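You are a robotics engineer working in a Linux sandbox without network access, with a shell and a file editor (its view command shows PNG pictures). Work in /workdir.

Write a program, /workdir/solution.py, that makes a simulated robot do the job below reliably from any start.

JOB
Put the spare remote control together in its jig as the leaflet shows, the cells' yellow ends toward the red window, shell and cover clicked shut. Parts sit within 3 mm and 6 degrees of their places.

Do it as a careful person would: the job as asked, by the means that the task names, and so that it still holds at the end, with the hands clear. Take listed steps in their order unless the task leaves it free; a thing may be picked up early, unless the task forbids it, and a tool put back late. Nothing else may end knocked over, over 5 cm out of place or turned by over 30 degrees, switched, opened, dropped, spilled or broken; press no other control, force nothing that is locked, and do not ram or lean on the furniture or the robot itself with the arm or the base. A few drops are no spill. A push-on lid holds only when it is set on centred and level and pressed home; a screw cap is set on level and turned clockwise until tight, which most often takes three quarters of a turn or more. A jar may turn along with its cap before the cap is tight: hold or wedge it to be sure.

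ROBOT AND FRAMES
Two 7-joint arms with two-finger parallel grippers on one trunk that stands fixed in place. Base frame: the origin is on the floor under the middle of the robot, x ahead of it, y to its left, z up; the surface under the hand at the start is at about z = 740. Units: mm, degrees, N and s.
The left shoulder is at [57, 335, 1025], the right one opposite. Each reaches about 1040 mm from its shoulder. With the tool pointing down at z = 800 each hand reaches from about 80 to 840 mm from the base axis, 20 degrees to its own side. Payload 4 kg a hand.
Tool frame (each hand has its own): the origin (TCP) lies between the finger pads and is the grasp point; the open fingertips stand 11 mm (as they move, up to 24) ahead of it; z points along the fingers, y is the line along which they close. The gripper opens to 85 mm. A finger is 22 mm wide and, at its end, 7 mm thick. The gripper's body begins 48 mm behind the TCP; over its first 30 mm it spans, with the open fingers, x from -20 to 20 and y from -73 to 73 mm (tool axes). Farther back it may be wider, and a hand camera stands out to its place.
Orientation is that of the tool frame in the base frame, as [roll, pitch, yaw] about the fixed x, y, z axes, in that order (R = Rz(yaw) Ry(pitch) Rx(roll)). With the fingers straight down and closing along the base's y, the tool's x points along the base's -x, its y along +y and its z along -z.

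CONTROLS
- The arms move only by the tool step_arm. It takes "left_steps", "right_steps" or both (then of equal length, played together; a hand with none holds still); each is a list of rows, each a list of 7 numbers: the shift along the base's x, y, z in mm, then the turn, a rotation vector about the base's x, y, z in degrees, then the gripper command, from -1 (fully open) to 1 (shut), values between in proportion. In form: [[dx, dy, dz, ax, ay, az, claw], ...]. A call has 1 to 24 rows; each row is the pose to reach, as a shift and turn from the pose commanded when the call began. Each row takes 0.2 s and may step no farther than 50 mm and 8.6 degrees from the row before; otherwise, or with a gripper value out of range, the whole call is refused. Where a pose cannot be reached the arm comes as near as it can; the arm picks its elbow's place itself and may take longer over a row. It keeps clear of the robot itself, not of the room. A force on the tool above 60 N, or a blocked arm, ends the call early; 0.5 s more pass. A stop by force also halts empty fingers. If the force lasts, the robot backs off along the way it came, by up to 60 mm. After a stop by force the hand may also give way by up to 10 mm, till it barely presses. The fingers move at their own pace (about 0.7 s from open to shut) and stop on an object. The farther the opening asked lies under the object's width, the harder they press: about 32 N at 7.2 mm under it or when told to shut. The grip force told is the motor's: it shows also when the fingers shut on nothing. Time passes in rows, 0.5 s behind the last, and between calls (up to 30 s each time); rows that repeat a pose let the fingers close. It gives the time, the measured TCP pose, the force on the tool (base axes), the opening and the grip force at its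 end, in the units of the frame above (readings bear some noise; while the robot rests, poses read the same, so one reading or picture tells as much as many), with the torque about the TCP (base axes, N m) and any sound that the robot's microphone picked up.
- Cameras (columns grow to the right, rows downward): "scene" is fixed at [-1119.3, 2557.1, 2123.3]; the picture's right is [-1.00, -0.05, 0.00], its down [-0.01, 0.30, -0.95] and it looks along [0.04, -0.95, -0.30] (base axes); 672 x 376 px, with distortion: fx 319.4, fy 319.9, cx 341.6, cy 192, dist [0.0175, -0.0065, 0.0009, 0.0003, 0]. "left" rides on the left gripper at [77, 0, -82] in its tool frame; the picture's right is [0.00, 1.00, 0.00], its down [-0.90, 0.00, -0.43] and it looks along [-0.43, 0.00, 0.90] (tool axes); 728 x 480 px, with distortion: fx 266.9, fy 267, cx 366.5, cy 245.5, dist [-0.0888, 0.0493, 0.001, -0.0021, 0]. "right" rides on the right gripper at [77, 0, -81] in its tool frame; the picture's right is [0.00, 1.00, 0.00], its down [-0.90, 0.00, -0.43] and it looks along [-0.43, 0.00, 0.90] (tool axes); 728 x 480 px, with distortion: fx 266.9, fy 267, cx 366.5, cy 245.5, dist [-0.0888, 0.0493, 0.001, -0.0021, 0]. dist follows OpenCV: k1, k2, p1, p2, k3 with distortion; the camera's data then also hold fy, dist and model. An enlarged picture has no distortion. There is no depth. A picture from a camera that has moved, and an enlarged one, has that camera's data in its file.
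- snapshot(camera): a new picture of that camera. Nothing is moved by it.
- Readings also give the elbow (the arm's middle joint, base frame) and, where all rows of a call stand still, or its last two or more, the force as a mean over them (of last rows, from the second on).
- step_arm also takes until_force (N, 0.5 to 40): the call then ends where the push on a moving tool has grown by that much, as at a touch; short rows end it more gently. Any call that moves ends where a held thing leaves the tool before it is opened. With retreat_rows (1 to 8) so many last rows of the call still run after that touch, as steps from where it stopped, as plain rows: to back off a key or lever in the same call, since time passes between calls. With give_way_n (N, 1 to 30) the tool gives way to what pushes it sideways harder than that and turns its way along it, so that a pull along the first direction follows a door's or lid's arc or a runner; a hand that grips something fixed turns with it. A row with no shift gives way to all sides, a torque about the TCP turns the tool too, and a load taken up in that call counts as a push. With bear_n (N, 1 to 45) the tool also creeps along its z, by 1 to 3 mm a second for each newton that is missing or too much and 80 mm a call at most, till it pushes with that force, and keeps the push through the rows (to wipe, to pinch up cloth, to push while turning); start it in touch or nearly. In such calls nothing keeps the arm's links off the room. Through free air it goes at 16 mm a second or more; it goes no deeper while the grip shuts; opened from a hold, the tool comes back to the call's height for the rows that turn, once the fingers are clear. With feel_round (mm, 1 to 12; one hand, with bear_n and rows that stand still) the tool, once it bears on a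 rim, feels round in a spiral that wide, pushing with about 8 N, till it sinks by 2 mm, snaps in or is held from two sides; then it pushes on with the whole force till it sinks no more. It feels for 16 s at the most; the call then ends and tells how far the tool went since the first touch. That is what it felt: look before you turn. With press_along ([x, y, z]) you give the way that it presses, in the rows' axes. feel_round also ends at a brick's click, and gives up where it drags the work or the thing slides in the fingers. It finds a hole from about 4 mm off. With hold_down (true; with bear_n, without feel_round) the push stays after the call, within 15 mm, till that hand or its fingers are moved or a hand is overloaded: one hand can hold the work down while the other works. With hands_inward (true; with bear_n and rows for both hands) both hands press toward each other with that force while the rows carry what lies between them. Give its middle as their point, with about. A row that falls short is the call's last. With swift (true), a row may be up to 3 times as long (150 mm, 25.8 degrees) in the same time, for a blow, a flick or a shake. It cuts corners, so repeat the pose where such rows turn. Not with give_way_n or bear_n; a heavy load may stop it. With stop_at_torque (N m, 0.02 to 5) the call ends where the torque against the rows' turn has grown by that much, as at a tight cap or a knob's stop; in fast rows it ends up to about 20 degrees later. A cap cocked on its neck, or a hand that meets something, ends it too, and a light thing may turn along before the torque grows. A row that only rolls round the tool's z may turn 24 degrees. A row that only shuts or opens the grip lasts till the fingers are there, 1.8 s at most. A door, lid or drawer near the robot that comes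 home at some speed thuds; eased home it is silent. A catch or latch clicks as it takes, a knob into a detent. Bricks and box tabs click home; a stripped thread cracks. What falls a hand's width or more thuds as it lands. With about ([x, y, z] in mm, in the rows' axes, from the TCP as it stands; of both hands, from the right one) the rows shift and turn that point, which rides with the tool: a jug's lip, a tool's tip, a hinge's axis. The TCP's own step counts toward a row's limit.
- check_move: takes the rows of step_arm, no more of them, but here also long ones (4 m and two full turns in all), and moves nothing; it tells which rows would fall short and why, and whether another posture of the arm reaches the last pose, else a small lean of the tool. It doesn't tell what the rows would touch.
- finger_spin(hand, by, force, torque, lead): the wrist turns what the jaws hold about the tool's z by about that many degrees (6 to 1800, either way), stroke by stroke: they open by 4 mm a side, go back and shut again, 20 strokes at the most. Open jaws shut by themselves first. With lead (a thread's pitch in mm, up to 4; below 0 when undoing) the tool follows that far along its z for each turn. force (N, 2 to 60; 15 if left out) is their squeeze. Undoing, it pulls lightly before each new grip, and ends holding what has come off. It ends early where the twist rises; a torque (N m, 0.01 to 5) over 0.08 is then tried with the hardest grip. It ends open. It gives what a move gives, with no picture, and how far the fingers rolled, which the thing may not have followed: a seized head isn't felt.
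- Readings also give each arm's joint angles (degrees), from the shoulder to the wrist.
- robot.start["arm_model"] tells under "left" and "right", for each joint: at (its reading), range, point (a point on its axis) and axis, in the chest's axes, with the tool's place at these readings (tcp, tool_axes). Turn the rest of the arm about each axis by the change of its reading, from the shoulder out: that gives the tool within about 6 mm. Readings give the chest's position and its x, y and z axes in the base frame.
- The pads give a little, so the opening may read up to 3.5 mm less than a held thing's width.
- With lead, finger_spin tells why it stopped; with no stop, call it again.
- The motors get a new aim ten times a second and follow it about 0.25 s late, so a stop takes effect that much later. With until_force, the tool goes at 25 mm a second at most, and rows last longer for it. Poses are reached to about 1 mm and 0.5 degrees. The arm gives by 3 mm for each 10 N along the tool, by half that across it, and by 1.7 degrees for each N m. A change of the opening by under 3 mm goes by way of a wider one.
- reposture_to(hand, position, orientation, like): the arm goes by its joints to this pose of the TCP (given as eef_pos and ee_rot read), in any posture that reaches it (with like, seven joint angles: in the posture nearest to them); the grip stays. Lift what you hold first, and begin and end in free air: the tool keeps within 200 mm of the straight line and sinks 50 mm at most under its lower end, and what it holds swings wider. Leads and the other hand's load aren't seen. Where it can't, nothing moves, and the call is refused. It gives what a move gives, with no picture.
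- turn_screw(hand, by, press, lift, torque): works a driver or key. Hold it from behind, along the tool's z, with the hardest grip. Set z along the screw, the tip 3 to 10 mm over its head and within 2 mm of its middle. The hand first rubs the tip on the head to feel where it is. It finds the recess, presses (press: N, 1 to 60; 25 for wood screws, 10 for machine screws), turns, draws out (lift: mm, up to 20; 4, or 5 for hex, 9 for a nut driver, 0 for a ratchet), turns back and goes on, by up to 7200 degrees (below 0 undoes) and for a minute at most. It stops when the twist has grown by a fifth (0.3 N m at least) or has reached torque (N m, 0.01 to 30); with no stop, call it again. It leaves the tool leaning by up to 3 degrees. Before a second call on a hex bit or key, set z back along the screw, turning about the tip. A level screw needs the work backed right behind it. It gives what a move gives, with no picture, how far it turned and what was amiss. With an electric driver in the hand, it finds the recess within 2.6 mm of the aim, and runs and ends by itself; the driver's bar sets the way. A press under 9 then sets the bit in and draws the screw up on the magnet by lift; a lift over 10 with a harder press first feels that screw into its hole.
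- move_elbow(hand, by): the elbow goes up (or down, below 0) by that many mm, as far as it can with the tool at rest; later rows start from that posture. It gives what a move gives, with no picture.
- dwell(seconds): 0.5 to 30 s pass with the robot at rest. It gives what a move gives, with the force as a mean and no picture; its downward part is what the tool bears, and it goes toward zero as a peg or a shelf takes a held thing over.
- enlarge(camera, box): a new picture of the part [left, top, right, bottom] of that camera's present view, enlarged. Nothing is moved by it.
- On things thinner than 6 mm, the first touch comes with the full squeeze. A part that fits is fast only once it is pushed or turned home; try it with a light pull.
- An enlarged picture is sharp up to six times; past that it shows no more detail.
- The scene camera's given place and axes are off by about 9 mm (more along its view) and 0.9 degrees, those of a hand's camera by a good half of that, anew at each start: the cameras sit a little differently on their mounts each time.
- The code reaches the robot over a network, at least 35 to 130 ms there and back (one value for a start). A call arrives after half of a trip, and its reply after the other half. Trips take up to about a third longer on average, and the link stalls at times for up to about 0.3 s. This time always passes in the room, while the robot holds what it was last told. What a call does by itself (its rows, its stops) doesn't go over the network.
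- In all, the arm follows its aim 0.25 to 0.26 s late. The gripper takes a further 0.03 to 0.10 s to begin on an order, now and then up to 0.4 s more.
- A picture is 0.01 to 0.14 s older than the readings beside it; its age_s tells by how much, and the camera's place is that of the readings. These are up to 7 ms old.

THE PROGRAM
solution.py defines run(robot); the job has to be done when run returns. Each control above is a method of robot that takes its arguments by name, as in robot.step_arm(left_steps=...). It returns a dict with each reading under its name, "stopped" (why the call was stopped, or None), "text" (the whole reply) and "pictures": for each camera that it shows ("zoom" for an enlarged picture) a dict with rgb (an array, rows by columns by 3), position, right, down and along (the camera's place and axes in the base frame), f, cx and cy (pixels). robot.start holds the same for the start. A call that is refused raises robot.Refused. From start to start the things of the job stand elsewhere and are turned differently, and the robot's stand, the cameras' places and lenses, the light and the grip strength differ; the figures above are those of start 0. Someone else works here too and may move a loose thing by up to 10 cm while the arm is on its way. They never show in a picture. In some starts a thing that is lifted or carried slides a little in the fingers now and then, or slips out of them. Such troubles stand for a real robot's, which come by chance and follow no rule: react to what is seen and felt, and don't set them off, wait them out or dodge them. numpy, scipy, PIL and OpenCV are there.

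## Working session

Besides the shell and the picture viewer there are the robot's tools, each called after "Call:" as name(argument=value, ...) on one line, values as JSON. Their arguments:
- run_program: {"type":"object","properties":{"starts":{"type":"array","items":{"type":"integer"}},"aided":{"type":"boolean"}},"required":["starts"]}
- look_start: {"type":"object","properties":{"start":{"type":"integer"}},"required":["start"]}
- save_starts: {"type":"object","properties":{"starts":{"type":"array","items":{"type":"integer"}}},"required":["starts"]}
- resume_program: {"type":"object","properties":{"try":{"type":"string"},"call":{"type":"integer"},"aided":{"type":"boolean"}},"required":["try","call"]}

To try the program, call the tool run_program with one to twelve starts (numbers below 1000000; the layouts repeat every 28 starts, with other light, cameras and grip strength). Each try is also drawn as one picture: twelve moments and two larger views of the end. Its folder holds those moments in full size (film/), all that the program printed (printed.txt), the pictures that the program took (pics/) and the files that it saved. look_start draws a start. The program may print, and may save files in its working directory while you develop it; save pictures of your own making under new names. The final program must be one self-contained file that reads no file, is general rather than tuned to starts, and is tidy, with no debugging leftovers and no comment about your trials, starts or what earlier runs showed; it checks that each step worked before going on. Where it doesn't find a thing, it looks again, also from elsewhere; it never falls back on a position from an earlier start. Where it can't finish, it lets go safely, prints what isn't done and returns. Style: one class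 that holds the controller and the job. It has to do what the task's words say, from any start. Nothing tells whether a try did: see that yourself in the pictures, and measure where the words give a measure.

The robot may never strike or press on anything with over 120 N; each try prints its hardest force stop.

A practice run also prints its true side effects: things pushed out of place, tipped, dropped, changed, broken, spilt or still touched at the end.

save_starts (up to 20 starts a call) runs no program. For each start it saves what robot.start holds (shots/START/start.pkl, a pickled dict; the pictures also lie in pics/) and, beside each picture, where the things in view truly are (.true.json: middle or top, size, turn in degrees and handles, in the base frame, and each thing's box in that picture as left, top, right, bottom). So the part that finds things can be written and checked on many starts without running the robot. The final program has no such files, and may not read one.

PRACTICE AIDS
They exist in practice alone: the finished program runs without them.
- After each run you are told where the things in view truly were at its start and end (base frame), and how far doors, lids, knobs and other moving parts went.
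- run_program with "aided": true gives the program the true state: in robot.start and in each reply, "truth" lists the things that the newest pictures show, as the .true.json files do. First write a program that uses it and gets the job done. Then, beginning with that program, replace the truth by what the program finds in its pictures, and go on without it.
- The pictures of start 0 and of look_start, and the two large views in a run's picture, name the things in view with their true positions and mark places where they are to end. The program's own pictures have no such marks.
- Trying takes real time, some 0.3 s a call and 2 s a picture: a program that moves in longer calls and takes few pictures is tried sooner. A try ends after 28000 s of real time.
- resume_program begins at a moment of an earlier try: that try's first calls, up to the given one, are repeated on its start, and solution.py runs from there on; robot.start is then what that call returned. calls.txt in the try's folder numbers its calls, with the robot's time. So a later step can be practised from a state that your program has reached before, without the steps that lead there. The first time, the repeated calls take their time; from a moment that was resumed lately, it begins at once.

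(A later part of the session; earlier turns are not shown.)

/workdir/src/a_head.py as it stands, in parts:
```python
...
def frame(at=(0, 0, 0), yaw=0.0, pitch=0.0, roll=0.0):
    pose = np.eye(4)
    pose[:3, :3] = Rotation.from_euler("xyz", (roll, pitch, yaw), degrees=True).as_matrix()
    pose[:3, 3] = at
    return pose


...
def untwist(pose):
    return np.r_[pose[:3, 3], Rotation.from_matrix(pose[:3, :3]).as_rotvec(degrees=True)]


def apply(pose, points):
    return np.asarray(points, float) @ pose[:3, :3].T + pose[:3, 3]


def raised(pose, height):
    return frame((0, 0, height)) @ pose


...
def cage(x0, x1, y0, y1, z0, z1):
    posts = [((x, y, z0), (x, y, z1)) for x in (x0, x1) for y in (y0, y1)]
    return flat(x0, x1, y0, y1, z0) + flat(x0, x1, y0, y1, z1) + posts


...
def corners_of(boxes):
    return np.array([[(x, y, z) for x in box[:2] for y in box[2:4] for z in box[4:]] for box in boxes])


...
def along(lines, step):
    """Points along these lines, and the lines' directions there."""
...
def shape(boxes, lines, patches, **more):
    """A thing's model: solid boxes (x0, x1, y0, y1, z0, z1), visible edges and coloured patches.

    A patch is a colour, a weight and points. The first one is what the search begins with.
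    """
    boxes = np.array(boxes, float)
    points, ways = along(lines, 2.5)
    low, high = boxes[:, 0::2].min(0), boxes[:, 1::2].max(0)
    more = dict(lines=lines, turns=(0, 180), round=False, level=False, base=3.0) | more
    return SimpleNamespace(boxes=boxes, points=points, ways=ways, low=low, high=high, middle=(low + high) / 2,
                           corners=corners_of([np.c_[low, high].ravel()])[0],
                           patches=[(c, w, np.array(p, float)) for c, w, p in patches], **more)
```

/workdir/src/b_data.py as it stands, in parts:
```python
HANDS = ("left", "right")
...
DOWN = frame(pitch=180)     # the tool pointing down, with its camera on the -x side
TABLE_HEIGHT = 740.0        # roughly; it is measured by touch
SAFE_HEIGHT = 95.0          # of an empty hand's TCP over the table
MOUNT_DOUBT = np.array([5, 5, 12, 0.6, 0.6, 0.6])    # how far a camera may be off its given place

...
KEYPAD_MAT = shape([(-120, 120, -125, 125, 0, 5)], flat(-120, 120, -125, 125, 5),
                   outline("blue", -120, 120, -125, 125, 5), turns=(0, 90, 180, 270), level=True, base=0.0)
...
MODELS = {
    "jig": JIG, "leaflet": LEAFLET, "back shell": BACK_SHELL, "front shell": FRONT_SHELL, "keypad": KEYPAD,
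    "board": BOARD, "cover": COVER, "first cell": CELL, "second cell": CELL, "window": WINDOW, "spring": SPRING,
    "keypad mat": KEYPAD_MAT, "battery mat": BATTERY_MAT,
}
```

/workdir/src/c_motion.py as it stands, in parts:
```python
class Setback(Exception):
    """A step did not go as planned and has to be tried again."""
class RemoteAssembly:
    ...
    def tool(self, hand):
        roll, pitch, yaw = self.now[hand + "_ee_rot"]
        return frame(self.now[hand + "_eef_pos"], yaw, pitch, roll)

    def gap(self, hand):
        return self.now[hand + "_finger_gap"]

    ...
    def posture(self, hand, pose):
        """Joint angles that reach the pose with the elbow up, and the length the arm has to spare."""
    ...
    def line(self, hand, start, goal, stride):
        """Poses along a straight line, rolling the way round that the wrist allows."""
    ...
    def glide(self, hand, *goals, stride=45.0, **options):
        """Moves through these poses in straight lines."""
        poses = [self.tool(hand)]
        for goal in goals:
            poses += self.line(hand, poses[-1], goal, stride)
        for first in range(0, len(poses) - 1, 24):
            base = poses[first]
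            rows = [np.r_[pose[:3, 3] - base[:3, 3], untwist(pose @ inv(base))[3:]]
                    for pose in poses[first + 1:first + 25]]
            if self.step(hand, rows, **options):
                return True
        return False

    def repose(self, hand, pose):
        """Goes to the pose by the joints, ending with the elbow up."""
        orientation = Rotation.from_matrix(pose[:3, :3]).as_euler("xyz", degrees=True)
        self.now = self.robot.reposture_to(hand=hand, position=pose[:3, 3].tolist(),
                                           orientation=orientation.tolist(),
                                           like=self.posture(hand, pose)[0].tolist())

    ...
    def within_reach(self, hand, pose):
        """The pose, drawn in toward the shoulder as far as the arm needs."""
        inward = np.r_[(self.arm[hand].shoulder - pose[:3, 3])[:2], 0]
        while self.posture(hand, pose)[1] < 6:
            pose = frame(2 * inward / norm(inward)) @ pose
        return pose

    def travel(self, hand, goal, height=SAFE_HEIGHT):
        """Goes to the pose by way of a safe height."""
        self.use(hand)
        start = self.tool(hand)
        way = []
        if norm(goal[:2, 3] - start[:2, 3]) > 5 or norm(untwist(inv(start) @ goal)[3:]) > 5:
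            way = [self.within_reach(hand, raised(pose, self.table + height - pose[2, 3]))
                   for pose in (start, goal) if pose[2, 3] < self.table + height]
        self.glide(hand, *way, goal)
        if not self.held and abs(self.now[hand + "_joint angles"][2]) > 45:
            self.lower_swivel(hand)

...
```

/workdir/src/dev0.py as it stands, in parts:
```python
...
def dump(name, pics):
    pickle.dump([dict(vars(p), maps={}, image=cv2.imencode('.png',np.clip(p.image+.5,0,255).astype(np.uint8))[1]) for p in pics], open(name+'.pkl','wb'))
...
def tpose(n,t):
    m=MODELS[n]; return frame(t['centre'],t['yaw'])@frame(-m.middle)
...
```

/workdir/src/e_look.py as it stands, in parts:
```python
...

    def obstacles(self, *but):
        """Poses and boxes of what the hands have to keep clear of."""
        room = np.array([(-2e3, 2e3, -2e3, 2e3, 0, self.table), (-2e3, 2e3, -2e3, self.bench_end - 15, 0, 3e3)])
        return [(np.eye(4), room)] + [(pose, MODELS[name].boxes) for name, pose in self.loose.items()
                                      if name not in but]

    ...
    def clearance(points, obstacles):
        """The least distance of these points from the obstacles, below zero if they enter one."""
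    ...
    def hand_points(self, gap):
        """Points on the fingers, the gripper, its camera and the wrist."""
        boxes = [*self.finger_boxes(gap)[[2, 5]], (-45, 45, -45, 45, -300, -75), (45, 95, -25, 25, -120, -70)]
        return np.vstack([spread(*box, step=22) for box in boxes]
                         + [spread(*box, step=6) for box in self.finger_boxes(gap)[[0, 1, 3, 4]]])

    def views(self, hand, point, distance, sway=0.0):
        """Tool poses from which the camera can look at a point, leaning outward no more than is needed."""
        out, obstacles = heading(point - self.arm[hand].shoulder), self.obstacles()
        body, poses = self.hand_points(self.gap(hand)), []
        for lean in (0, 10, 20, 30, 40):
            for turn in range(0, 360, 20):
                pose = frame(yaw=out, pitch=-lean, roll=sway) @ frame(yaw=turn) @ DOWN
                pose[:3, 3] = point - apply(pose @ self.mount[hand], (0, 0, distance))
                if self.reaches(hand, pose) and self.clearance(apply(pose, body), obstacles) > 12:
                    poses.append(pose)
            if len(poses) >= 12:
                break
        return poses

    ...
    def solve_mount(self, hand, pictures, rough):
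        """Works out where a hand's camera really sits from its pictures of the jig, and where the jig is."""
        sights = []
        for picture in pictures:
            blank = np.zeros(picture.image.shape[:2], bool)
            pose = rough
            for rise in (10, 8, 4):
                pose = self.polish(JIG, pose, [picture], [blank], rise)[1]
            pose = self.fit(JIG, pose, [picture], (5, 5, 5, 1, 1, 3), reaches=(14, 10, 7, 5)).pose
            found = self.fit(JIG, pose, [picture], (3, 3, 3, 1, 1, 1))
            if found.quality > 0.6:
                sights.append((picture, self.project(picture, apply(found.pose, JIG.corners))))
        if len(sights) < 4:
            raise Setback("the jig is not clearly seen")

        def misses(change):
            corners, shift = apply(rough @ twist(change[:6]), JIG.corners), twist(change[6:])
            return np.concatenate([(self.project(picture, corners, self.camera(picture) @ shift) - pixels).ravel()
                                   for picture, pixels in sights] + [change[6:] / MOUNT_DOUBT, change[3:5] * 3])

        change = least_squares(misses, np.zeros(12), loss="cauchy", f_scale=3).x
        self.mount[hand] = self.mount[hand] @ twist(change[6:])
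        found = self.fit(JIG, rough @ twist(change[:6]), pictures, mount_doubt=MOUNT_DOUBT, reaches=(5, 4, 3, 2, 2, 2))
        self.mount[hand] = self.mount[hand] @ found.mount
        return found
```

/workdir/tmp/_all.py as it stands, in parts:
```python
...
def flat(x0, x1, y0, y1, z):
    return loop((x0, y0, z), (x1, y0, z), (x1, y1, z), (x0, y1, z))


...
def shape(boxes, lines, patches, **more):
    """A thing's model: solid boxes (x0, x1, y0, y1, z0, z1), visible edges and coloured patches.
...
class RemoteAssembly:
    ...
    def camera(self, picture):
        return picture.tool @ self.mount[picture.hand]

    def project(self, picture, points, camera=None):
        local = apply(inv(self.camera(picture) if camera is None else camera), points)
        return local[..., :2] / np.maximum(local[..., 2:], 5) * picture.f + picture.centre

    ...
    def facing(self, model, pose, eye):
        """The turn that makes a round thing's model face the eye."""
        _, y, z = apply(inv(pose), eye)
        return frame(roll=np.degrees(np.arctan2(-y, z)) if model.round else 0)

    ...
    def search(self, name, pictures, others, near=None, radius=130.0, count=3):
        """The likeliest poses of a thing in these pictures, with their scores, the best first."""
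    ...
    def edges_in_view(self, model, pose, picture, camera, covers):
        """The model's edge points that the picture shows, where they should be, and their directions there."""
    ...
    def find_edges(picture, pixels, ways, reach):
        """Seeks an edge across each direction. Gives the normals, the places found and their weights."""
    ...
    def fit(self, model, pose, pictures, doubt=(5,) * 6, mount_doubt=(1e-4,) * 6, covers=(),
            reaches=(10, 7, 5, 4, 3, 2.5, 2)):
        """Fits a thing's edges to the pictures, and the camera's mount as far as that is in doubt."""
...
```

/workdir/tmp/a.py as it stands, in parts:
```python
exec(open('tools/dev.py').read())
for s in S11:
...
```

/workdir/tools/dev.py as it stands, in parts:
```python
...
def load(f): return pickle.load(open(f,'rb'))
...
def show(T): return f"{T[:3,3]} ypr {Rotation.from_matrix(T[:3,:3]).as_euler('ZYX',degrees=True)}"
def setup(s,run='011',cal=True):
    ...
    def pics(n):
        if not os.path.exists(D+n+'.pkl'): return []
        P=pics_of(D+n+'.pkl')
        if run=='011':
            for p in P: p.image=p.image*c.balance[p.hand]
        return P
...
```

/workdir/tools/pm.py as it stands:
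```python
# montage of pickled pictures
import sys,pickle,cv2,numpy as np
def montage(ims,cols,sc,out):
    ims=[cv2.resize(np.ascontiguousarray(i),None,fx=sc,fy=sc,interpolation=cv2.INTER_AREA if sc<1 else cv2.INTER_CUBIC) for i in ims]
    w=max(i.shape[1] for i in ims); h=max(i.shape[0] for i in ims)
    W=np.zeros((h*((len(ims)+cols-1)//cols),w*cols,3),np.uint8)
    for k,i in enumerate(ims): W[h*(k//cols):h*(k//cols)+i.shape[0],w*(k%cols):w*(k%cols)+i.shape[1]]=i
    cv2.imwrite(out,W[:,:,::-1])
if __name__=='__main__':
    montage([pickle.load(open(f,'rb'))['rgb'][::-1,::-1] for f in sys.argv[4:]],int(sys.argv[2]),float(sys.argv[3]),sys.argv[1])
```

```bash
cd /workdir; python3 - <<'EOF'
s=open('src/c_motion.py').read()
i=s.index('    def travel(')
s=s[:i]+'''    def routes(self, hand, start, goal):
        """Ways to a pose, the plainest first. The wrist rolls on the spot between a way's two legs."""
        def rolled(pose, like):
            turn = self.posture(hand, like)[0][6] - self.posture(hand, pose)[0][6]
            return pose @ frame(yaw=self.arm[hand].sense * turn)

        for height in (0, 95, 140):
            first, last = [self.within_reach(hand, raised(pose, max(0, self.table + height - pose[2, 3])))
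                           for pose in (start, goal)]
            if abs(self.posture(hand, start)[0][6] - self.posture(hand, goal)[0][6]) < 35:
                yield [first, last, goal], []
            middle = (first[:3, 3] + last[:3, 3]) / 2
            hub = frame((min(middle[0] - 60, 560), max(middle[1], self.bench_end + 170), middle[2])) @ DOWN
            for spot in (first, last) + (hub,) * (height > 0):
                yield [first, rolled(spot, first)], [rolled(spot, last), last, goal]

    def room_along(self, hand, poses, body, obstacles):
        """The least clearance on the way through these poses."""
        way = [pose for a, b in zip(poses, poses[1:]) for pose in self.line(hand, a, b, 20)]
        if min(self.posture(hand, pose)[1] for pose in way) < 1:
            return -np.inf
        return min(self.clearance(apply(pose, body), obstacles) for pose in way)

    def travel(self, hand, goal):
        """Goes to a pose through free air. Long rolls go by the joints, as rows would swing the elbow out."""
        self.use(hand)
        start, obstacles = self.tool(hand), self.obstacles(hand)
        body = self.hand_points(max(self.gap(hand), 42.5 * (1 - self.claw[hand])))
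        if self.held:
            body = np.vstack([body, apply(self.held.pose, MODELS[self.held.name].hull)])
        wanted = min(15, *[self.clearance(apply(pose, body), obstacles) - 2 for pose in (start, goal)])
        best, most = None, -np.inf
        for there, on in self.routes(hand, start, goal):
            room = self.room_along(hand, [start] + there + on, body, obstacles)
            if room > most:
                best, most = (there, on), room
            if room >= wanted:
                break
        if most < min(wanted, 2):
            raise Setback("there is no free way for the hand")
        self.glide(hand, *best[0])
        if best[1]:
            self.repose(hand, best[1][0])
            self.glide(hand, *best[1][1:])
        if abs(self.now[hand + "_joint angles"][2]) > 14:
            self.repose(hand, goal)

    def rest_pose(self, hand):
        x, y, _ = self.arm[hand].shoulder
        return frame((x + 300, max(1.35 * y, self.bench_end + 130), self.table + 200), -90) @ DOWN

    def use(self, hand):
        """Makes room for this hand by parking the other."""
        if self.active not in (None, hand):
            self.park(self.active)
        self.active = hand

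    def park(self, hand):
        """Takes the hand back to its side, without rolling its camera toward the wall."""
        rest, turn = self.rest_pose(hand), self.now[hand + "_joint angles"][6]
        self.travel(hand, rest @ frame(yaw=self.arm[hand].sense * (turn - self.posture(hand, rest)[0][6])))

'''
s=s.replace('''        for goal in goals:
            poses += self.line(hand, poses[-1], goal, stride)
''','''        for goal in goals:
            if norm(untwist(inv(poses[-1]) @ goal)) > 2.5 or goal is goals[-1] and len(goals) == 1:
                poses += self.line(hand, poses[-1], goal, stride)
''')
s=s.replace("Takes the hand back to its side, without rolling its camera toward the wall.","Takes the hand back to its side.")
open('src/c_motion.py','w').write(s)
s=open('src/e_look.py').read()
s=s.replace('''    def obstacles(self, *but):
        """Poses and boxes of what the hands have to keep clear of."""
        room = np.array([(-2e3, 2e3, -2e3, 2e3, 0, self.table), (-2e3, 2e3, -2e3, self.bench_end - 15, 0, 3e3)])
''','''    def obstacles(self, hand, *but):
        """Poses and boxes of what this hand has to keep clear of."""
        x, y, z = self.rest_pose(HANDS[hand == "left"])[:3, 3]
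        room = np.array([(-2e3, 2e3, -2e3, 2e3, 0, self.table), (-2e3, 2e3, -2e3, self.bench_end, 0, 3e3),
                         (x - 300, x + 95, y - 95, y + 95, z - 25, 3e3)])
''').replace("self.obstacles()","self.obstacles(hand)")
s=s.replace("change[3:5] * 3])","change[2:5] * 30])").replace("pictures, mount_doubt=MOUNT_DOUBT, reaches=(5, 4, 3, 2, 2, 2))","pictures, (2, 2, 0.01, 0.01, 0.01, 1), MOUNT_DOUBT,\n                         reaches=(5, 4, 3, 2, 2, 2))")
open('src/e_look.py','w').write(s)
s=open('src/a_head.py').read()
s=s.replace("corners=corners_of([np.c_[low, high].ravel()])[0],","corners=corners_of([np.c_[low, high].ravel()])[0],\n                           hull=along(cage(*np.c_[low, high].ravel()), 6)[0],")
open('src/a_head.py','w').write(s)
s=open('src/b_data.py').read()
s=s.replace("SAFE_HEIGHT = 95.0          # of an empty hand's TCP over the table\n","")
open('src/b_data.py','w').write(s)
s=open('tools/dev.py').read()
s+='''ALL=[('011',s) for s in (0,3,5,9,20,21,22,26,27)]+[('012',s) for s in (1,4,10,12,16,19,23)]
'''
open('tools/dev.py','w').write(s)
EOF
cat > tmp/cal.py <<'EOF'
exec(open('tools/dev.py').read())
for run,s in ALL:
    c=setup(s,run,cal=False); P=c.pics('survey'); T=load(c.D+'truth.pkl')
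    r=c.search('jig',[p for p in P if p.hand=='left'],{}); o=f'{s:2d}'
    for h in HANDS:
        M0=c.mount[h]; pics=c.pics('jig_'+h)
        f=c.solve_mount(h,pics,r[0][1]); c.jig[h]=f.pose
        o+=f' | q{f.quality:.2f} {untwist(inv(tpose("jig",T["jig"]))@f.pose)[[0,1,5]]} {untwist(inv(M0)@c.mount[h])}'
    print(o)
    pickle.dump((c.mount,c.jig),open(c.D+'cal.pkl','wb'))
EOF
python3 tmp/cal.py
```

```text
 0 | q0.87 [0.05 0.14 0.16] [ 0.93  4.29 -8.39  0.37  0.12 -0.18] | q0.87 [ 0.15 -0.1   0.02] [ 6.14 -0.83 -6.32 -0.09  0.2   0.55]
 3 | q0.92 [-0.09  0.12  0.01] [ 3.66 -2.15  8.12  0.49 -0.19 -0.34] | q0.86 [ 0.08 -0.07  0.37] [-8.98  1.6  -1.11 -0.26 -0.08 -0.16]
 5 | q0.76 [0.26 0.04 0.27] [ 0.64 -0.99 -7.62  0.24  0.23 -0.01] | q0.80 [0.11 0.16 0.11] [ 5.39  0.19 -8.45 -0.1   0.06 -0.3 ]
 9 | q0.91 [0.18 0.16 0.77] [-3.44  4.03  6.02  0.53  0.39 -0.8 ] | q0.90 [ 0.13  0.19 -0.06] [-1.15  3.17 -1.47  0.23  1.01 -0.05]
20 | q0.90 [ 0.17 -0.09  0.23] [ -4.59  -1.34 -15.64  -0.21   0.25   0.25] | q0.86 [ 0.27 -0.07  0.16] [ 2.05  1.32 -2.14  0.08 -0.29 -0.67]
21 | q0.87 [ 0.16 -0.2   0.22] [ 0.73 -2.88  1.96 -0.4  -0.23  0.04] | q0.85 [0.36 0.04 0.26] [ 0.27  2.32  4.21 -0.16  0.57 -0.74]
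22 | q0.82 [ 0.16 -0.01  0.02] [-4.28 -2.4  -7.31  0.38  0.11  0.15] | q0.87 [ 0.08 -0.07 -0.05] [-3.13 -2.83 -2.16  0.6  -0.12 -0.04]
26 | q0.91 [ 0.2   0.06 -0.33] [-3.5   1.19  1.48  0.06  0.93  0.12] | q0.91 [ 0.14 -0.02  0.19] [-2.18 -4.45 -5.96  0.21 -0.27 -0.57]
27 | q0.91 [ 0.15  0.05 -0.06] [ -4.41  -0.71 -24.39  -0.14   0.48   0.26] | q0.92 [ 0.15 -0.08 -0.21] [-0.22 -5.36 -5.95 -0.2   0.52  0.22]
 1 | q0.89 [ 0.13 -0.07 -0.17] [ 0.9  -0.4  -2.36  0.42 -0.41  0.12] | q0.81 [ 0.07 -0.02  0.32] [-0.32 -4.2  -5.72 -0.04  0.41 -0.5 ]
 4 | q0.89 [0.2  0.02 0.04] [-2.33 -6.27 -0.03 -0.46 -0.01 -0.38] | q0.87 [ 0.24  0.08 -0.22] [-0.42 -2.56  7.85 -0.3   0.38  0.15]
10 | q0.90 [ 0.15  0.08 -0.2 ] [-1.66 -5.14  1.57 -0.68 -0.2   0.09] | q0.89 [ 0.13 -0.05 -0.11] [-1.79 -2.44 -7.16  0.35 -0.04  0.14]
12 | q0.85 [ 0.25  0.06 -0.07] [ 1.87  2.68 -3.23 -0.74 -0.33 -0.35] | q0.90 [ 0.16 -0.07  0.02] [ 2.03  4.16  0.89  0.49  0.35 -0.74]
16 | q0.83 [-0.08  0.13 -0.66] [ 1.23 -1.35 -3.73 -0.16  0.09  0.18] | q0.88 [0.02 0.03 0.18] [-0.64  3.   -3.23  0.01  0.33  0.03]
19 | q0.87 [ 0.14 -0.06 -0.31] [  1.29   0.87 -10.12   0.05  -0.16   0.36] | q0.88 [ 0.14 -0.08 -0.14] [ 1.77  0.37 -6.53  0.06 -0.37  0.15]
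23 | q0.86 [ 0.09  0.09 -0.39] [ 2.62 -1.96 -4.08 -0.55  0.13 -0.21] | q0.84 [ 0.12 -0.06 -0.35] [ 4.14 -2.54 -1.5   0.12  0.38  0.59]
```

```bash
cd /workdir; cat >> tools/dev.py <<'EOF'
def rect(c,p,T,xr,yr,z,s,gamma=0.6,grid=10,axes=(0,1,2),flatten=False):
    xs=np.arange(xr[0],xr[1],1/s); ys=np.arange(yr[1],yr[0],-1/s)
    X,Y=np.meshgrid(xs,ys); P=np.zeros(X.shape+(3,)); P[...,axes[0]]=X; P[...,axes[1]]=Y; P[...,axes[2]]=z
    im=cv2.remap(p.image.astype(np.float32),c.project(p,apply(T,P)).astype(np.float32),None,cv2.INTER_CUBIC)
    if flatten: im=im/(cv2.GaussianBlur(im.mean(2),(0,0),8*s)[...,None]+5)
    im=(255*np.clip(im/np.percentile(im,99),0,1)**gamma).astype(np.uint8)
    for x in range(int(np.ceil(xr[0])),int(xr[1])+1):
        u=min(int(round((x-xr[0])*s)),im.shape[1]-1)
        if x%grid==0: cv2.putText(im,str(x),(u-8,22),0,0.35,(255,255,0)); im[::6,u]=(255,255,0)
        if s>=6: im[:8 if x%5==0 else 4,u]=(255,0,0)
    for y in range(int(np.ceil(yr[0])),int(yr[1])+1):
        v=min(int(round((yr[1]-y)*s)),im.shape[0]-1)
        if y%grid==0: cv2.putText(im,str(y),(10,v+4),0,0.35,(255,255,0)); im[v,::6]=(255,255,0)
        if s>=6: im[v,:8 if y%5==0 else 4]=(255,0,0)
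    return im
EOF
cat > tmp/a.py <<'EOF'
exec(open('tools/dev.py').read())
ims=[]
c=setup(27); T=load(c.D+'truth.pkl')
for n in ('battery mat','keypad mat'):
    P=c.pics(n); M=tpose(n,T[n]); M[2,3]=740
    f=c.fit(KEYPAD_MAT,M,P,(3,3,.01,.01,.01,2)); print(n,show(f.pose),f.quality)
    for p in (P[0],P[2]):
        print(apply(inv(f.pose),c.camera(p)[:3,3])); ims.append(rect(c,p,f.pose,(-125,125),(-130,130),5,3,1,20,flatten=True))
montage(ims,2,1,'tmp/a.png')
EOF
python3 tmp/a.py
```

```text
battery mat [ 617.56 -336.99  740.  ] ypr [-88.  -0.   0.] 0.9643011
[ 67.15 -89.06 232.66]
[-93.73  59.88 232.6 ]
keypad mat [619.82 251.33 740.  ] ypr [-92.8   0.    0. ] 0.87511545
[-78.49 -84.41 243.31]
[103.47  51.95 243.97]
```

View /workdir/tmp/a.png

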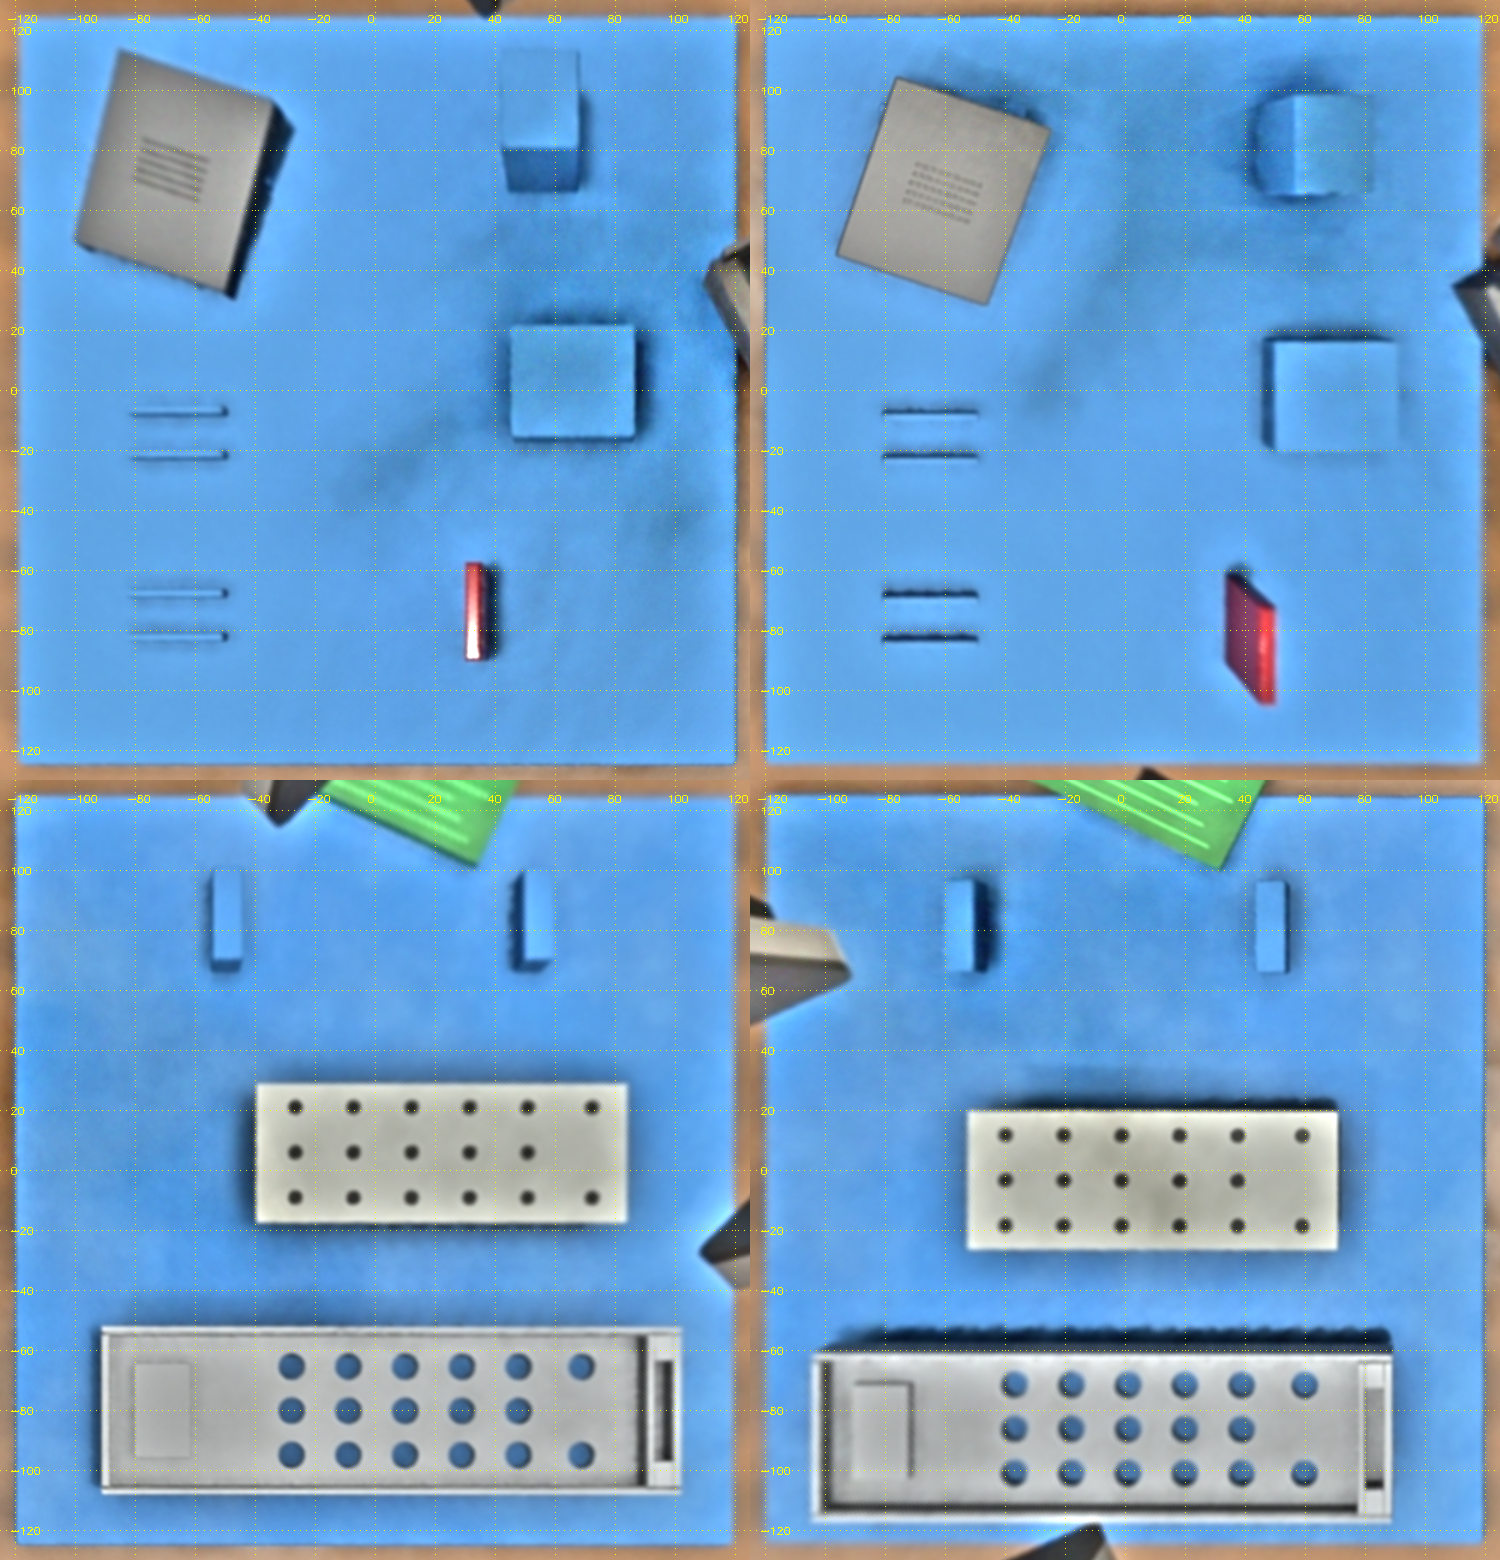

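```bash
cd /workdir; cat >> tools/dev.py <<'EOF'
def report(m,cases,R=4,minlen=4):
    """cases: (c,T,pics); per-line offsets"""
    rows={}
    ids=np.concatenate([[i]*max(1,int(norm(np.subtract(b,a))/2.5)) for i,(a,b) in enumerate(m.lines)])
    for c,T,pics in cases:
        for p in pics:
            C=c.camera(p); X,uv,t=c.edges_in_view(m,T,p,C,())
            if len(X)==0: continue
            F=c.facing(m,T,C[:3,3]); idx=norm(apply(inv(F),X)[:,None]-m.points,axis=2).argmin(1)
            n,q,w=c.find_edges(p,uv,t,R); off=((q-uv)*n).sum(1)
            J=np.stack([((c.project(p,apply(T,X+F[:3,:3]@e*.01))-uv)*n).sum(1)/.01 for e in np.eye(3)],1)
            for a,b,o,d in zip(ids[idx],J,off,w): rows.setdefault(a,[]).append(np.r_[b,o,d])
    for a in sorted(rows):
        l=np.array(m.lines[a],float)
        if norm(l[1]-l[0])<minlen: continue
        A=np.array(rows[a]); J,o,w0=A[:,:3],A[:,3],A[:,4]; d=np.zeros(3)
        for k in range(8):
            w=w0/(1+((o-J@d)/(1 if k>1 else 3))**2); d=np.linalg.solve((J.T*w)@J+np.eye(3)*3,(J.T*w)@o)
        print('  ',' '.join(f'{u:g}' if u==v else f'{u:g}..{v:g}' for u,v in l.T.round(1)),'->',d.round(1),'n',len(o),'w %.1f'%w.mean())
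EOF
cat > tmp/a.py <<'EOF'
exec(open('tools/dev.py').read())
cases={'battery mat':[],'keypad mat':[]}
for run,s in ALL:
    c=setup(s,run); T=load(c.D+'truth.pkl')
    for n in cases:
        if n not in T: continue
        P=c.pics(n)+c.pics('survey'); M=tpose(n,T[n]); M[2,3]=740
        f=c.fit(KEYPAD_MAT,M,P,(3,3,.01,.01,.01,2),reaches=(5,3,2)); cases[n].append((c,f.pose,P))
for n,B in (('battery mat',[(45,68,66,97,5,26),(46,86,-18,18,5,12),(-90,-40,66,96,5,10),(-81,-49,-8.7,-6.3,5,8),(-81,-49,-83.7,-81.3,5,8)]),('keypad mat',[(45,55,66,96,5,13)])):
    for b in B:
        print(n,b); report(shape([b],flat(*b[:4],b[5]),[]),cases[n],R=5)
EOF
python3 tmp/a.py
```

```text
battery mat (45, 68, 66, 97, 5, 26)
   45..68 66 26 -> [ 0.  -0.5 -0.4] n 503 w 0.6
   68 66..97 26 -> [-1.1 -0.   0.3] n 629 w 0.4
   68..45 97 26 -> [ 0.  -1.6 -1.1] n 472 w 0.4
   45 97..66 26 -> [-1.7  0.  -0.3] n 667 w 0.6
battery mat (46, 86, -18, 18, 5, 12)
   46..86 -18 12 -> [-0.   0.5  0.4] n 990 w 0.7
   86 -18..18 12 -> [-0.1 -0.  -2.2] n 844 w 0.4
   86..46 18 12 -> [-0.  -0.4 -0.1] n 977 w 0.7
   46 18..-18 12 -> [-0.8  0.   0.9] n 873 w 0.7
battery mat (-90, -40, 66, 96, 5, 10)
   -90..-40 66 10 -> [ 0.   0.  -1.2] n 1055 w 0.5
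   -40 66..96 10 -> [-0.2 -0.   0.1] n 603 w 0.2
   -40..-90 96 10 -> [ 0.  -0.9 -1.6] n 1010 w 0.3
   -90 96..66 10 -> [ 1.6 -0.   0.9] n 634 w 0.2
battery mat (-81, -49, -8.7, -6.3, 5, 8)
   -81..-49 -8.7 8 -> [ 0.   1.  -2.1] n 710 w 0.6
   -49..-81 -6.3 8 -> [-0.  -1.2 -1.7] n 710 w 0.6
battery mat (-81, -49, -83.7, -81.3, 5, 8)
   -81..-49 -83.7 8 -> [-0.   1.7 -0.6] n 744 w 0.6
   -49..-81 -81.3 8 -> [ 0.  -0.3  0. ] n 744 w 0.7
keypad mat (45, 55, 66, 96, 5, 13)
   45..55 66 13 -> [-0.  -0.3 -0.9] n 187 w 0.6
   55 66..96 13 -> [-0.3 -0.  -0.9] n 549 w 0.4
   55..45 96 13 -> [ 0.  -1.2 -0.7] n 172 w 0.3
   45 96..66 13 -> [ 0.5  0.  -0.4] n 523 w 0.6
```

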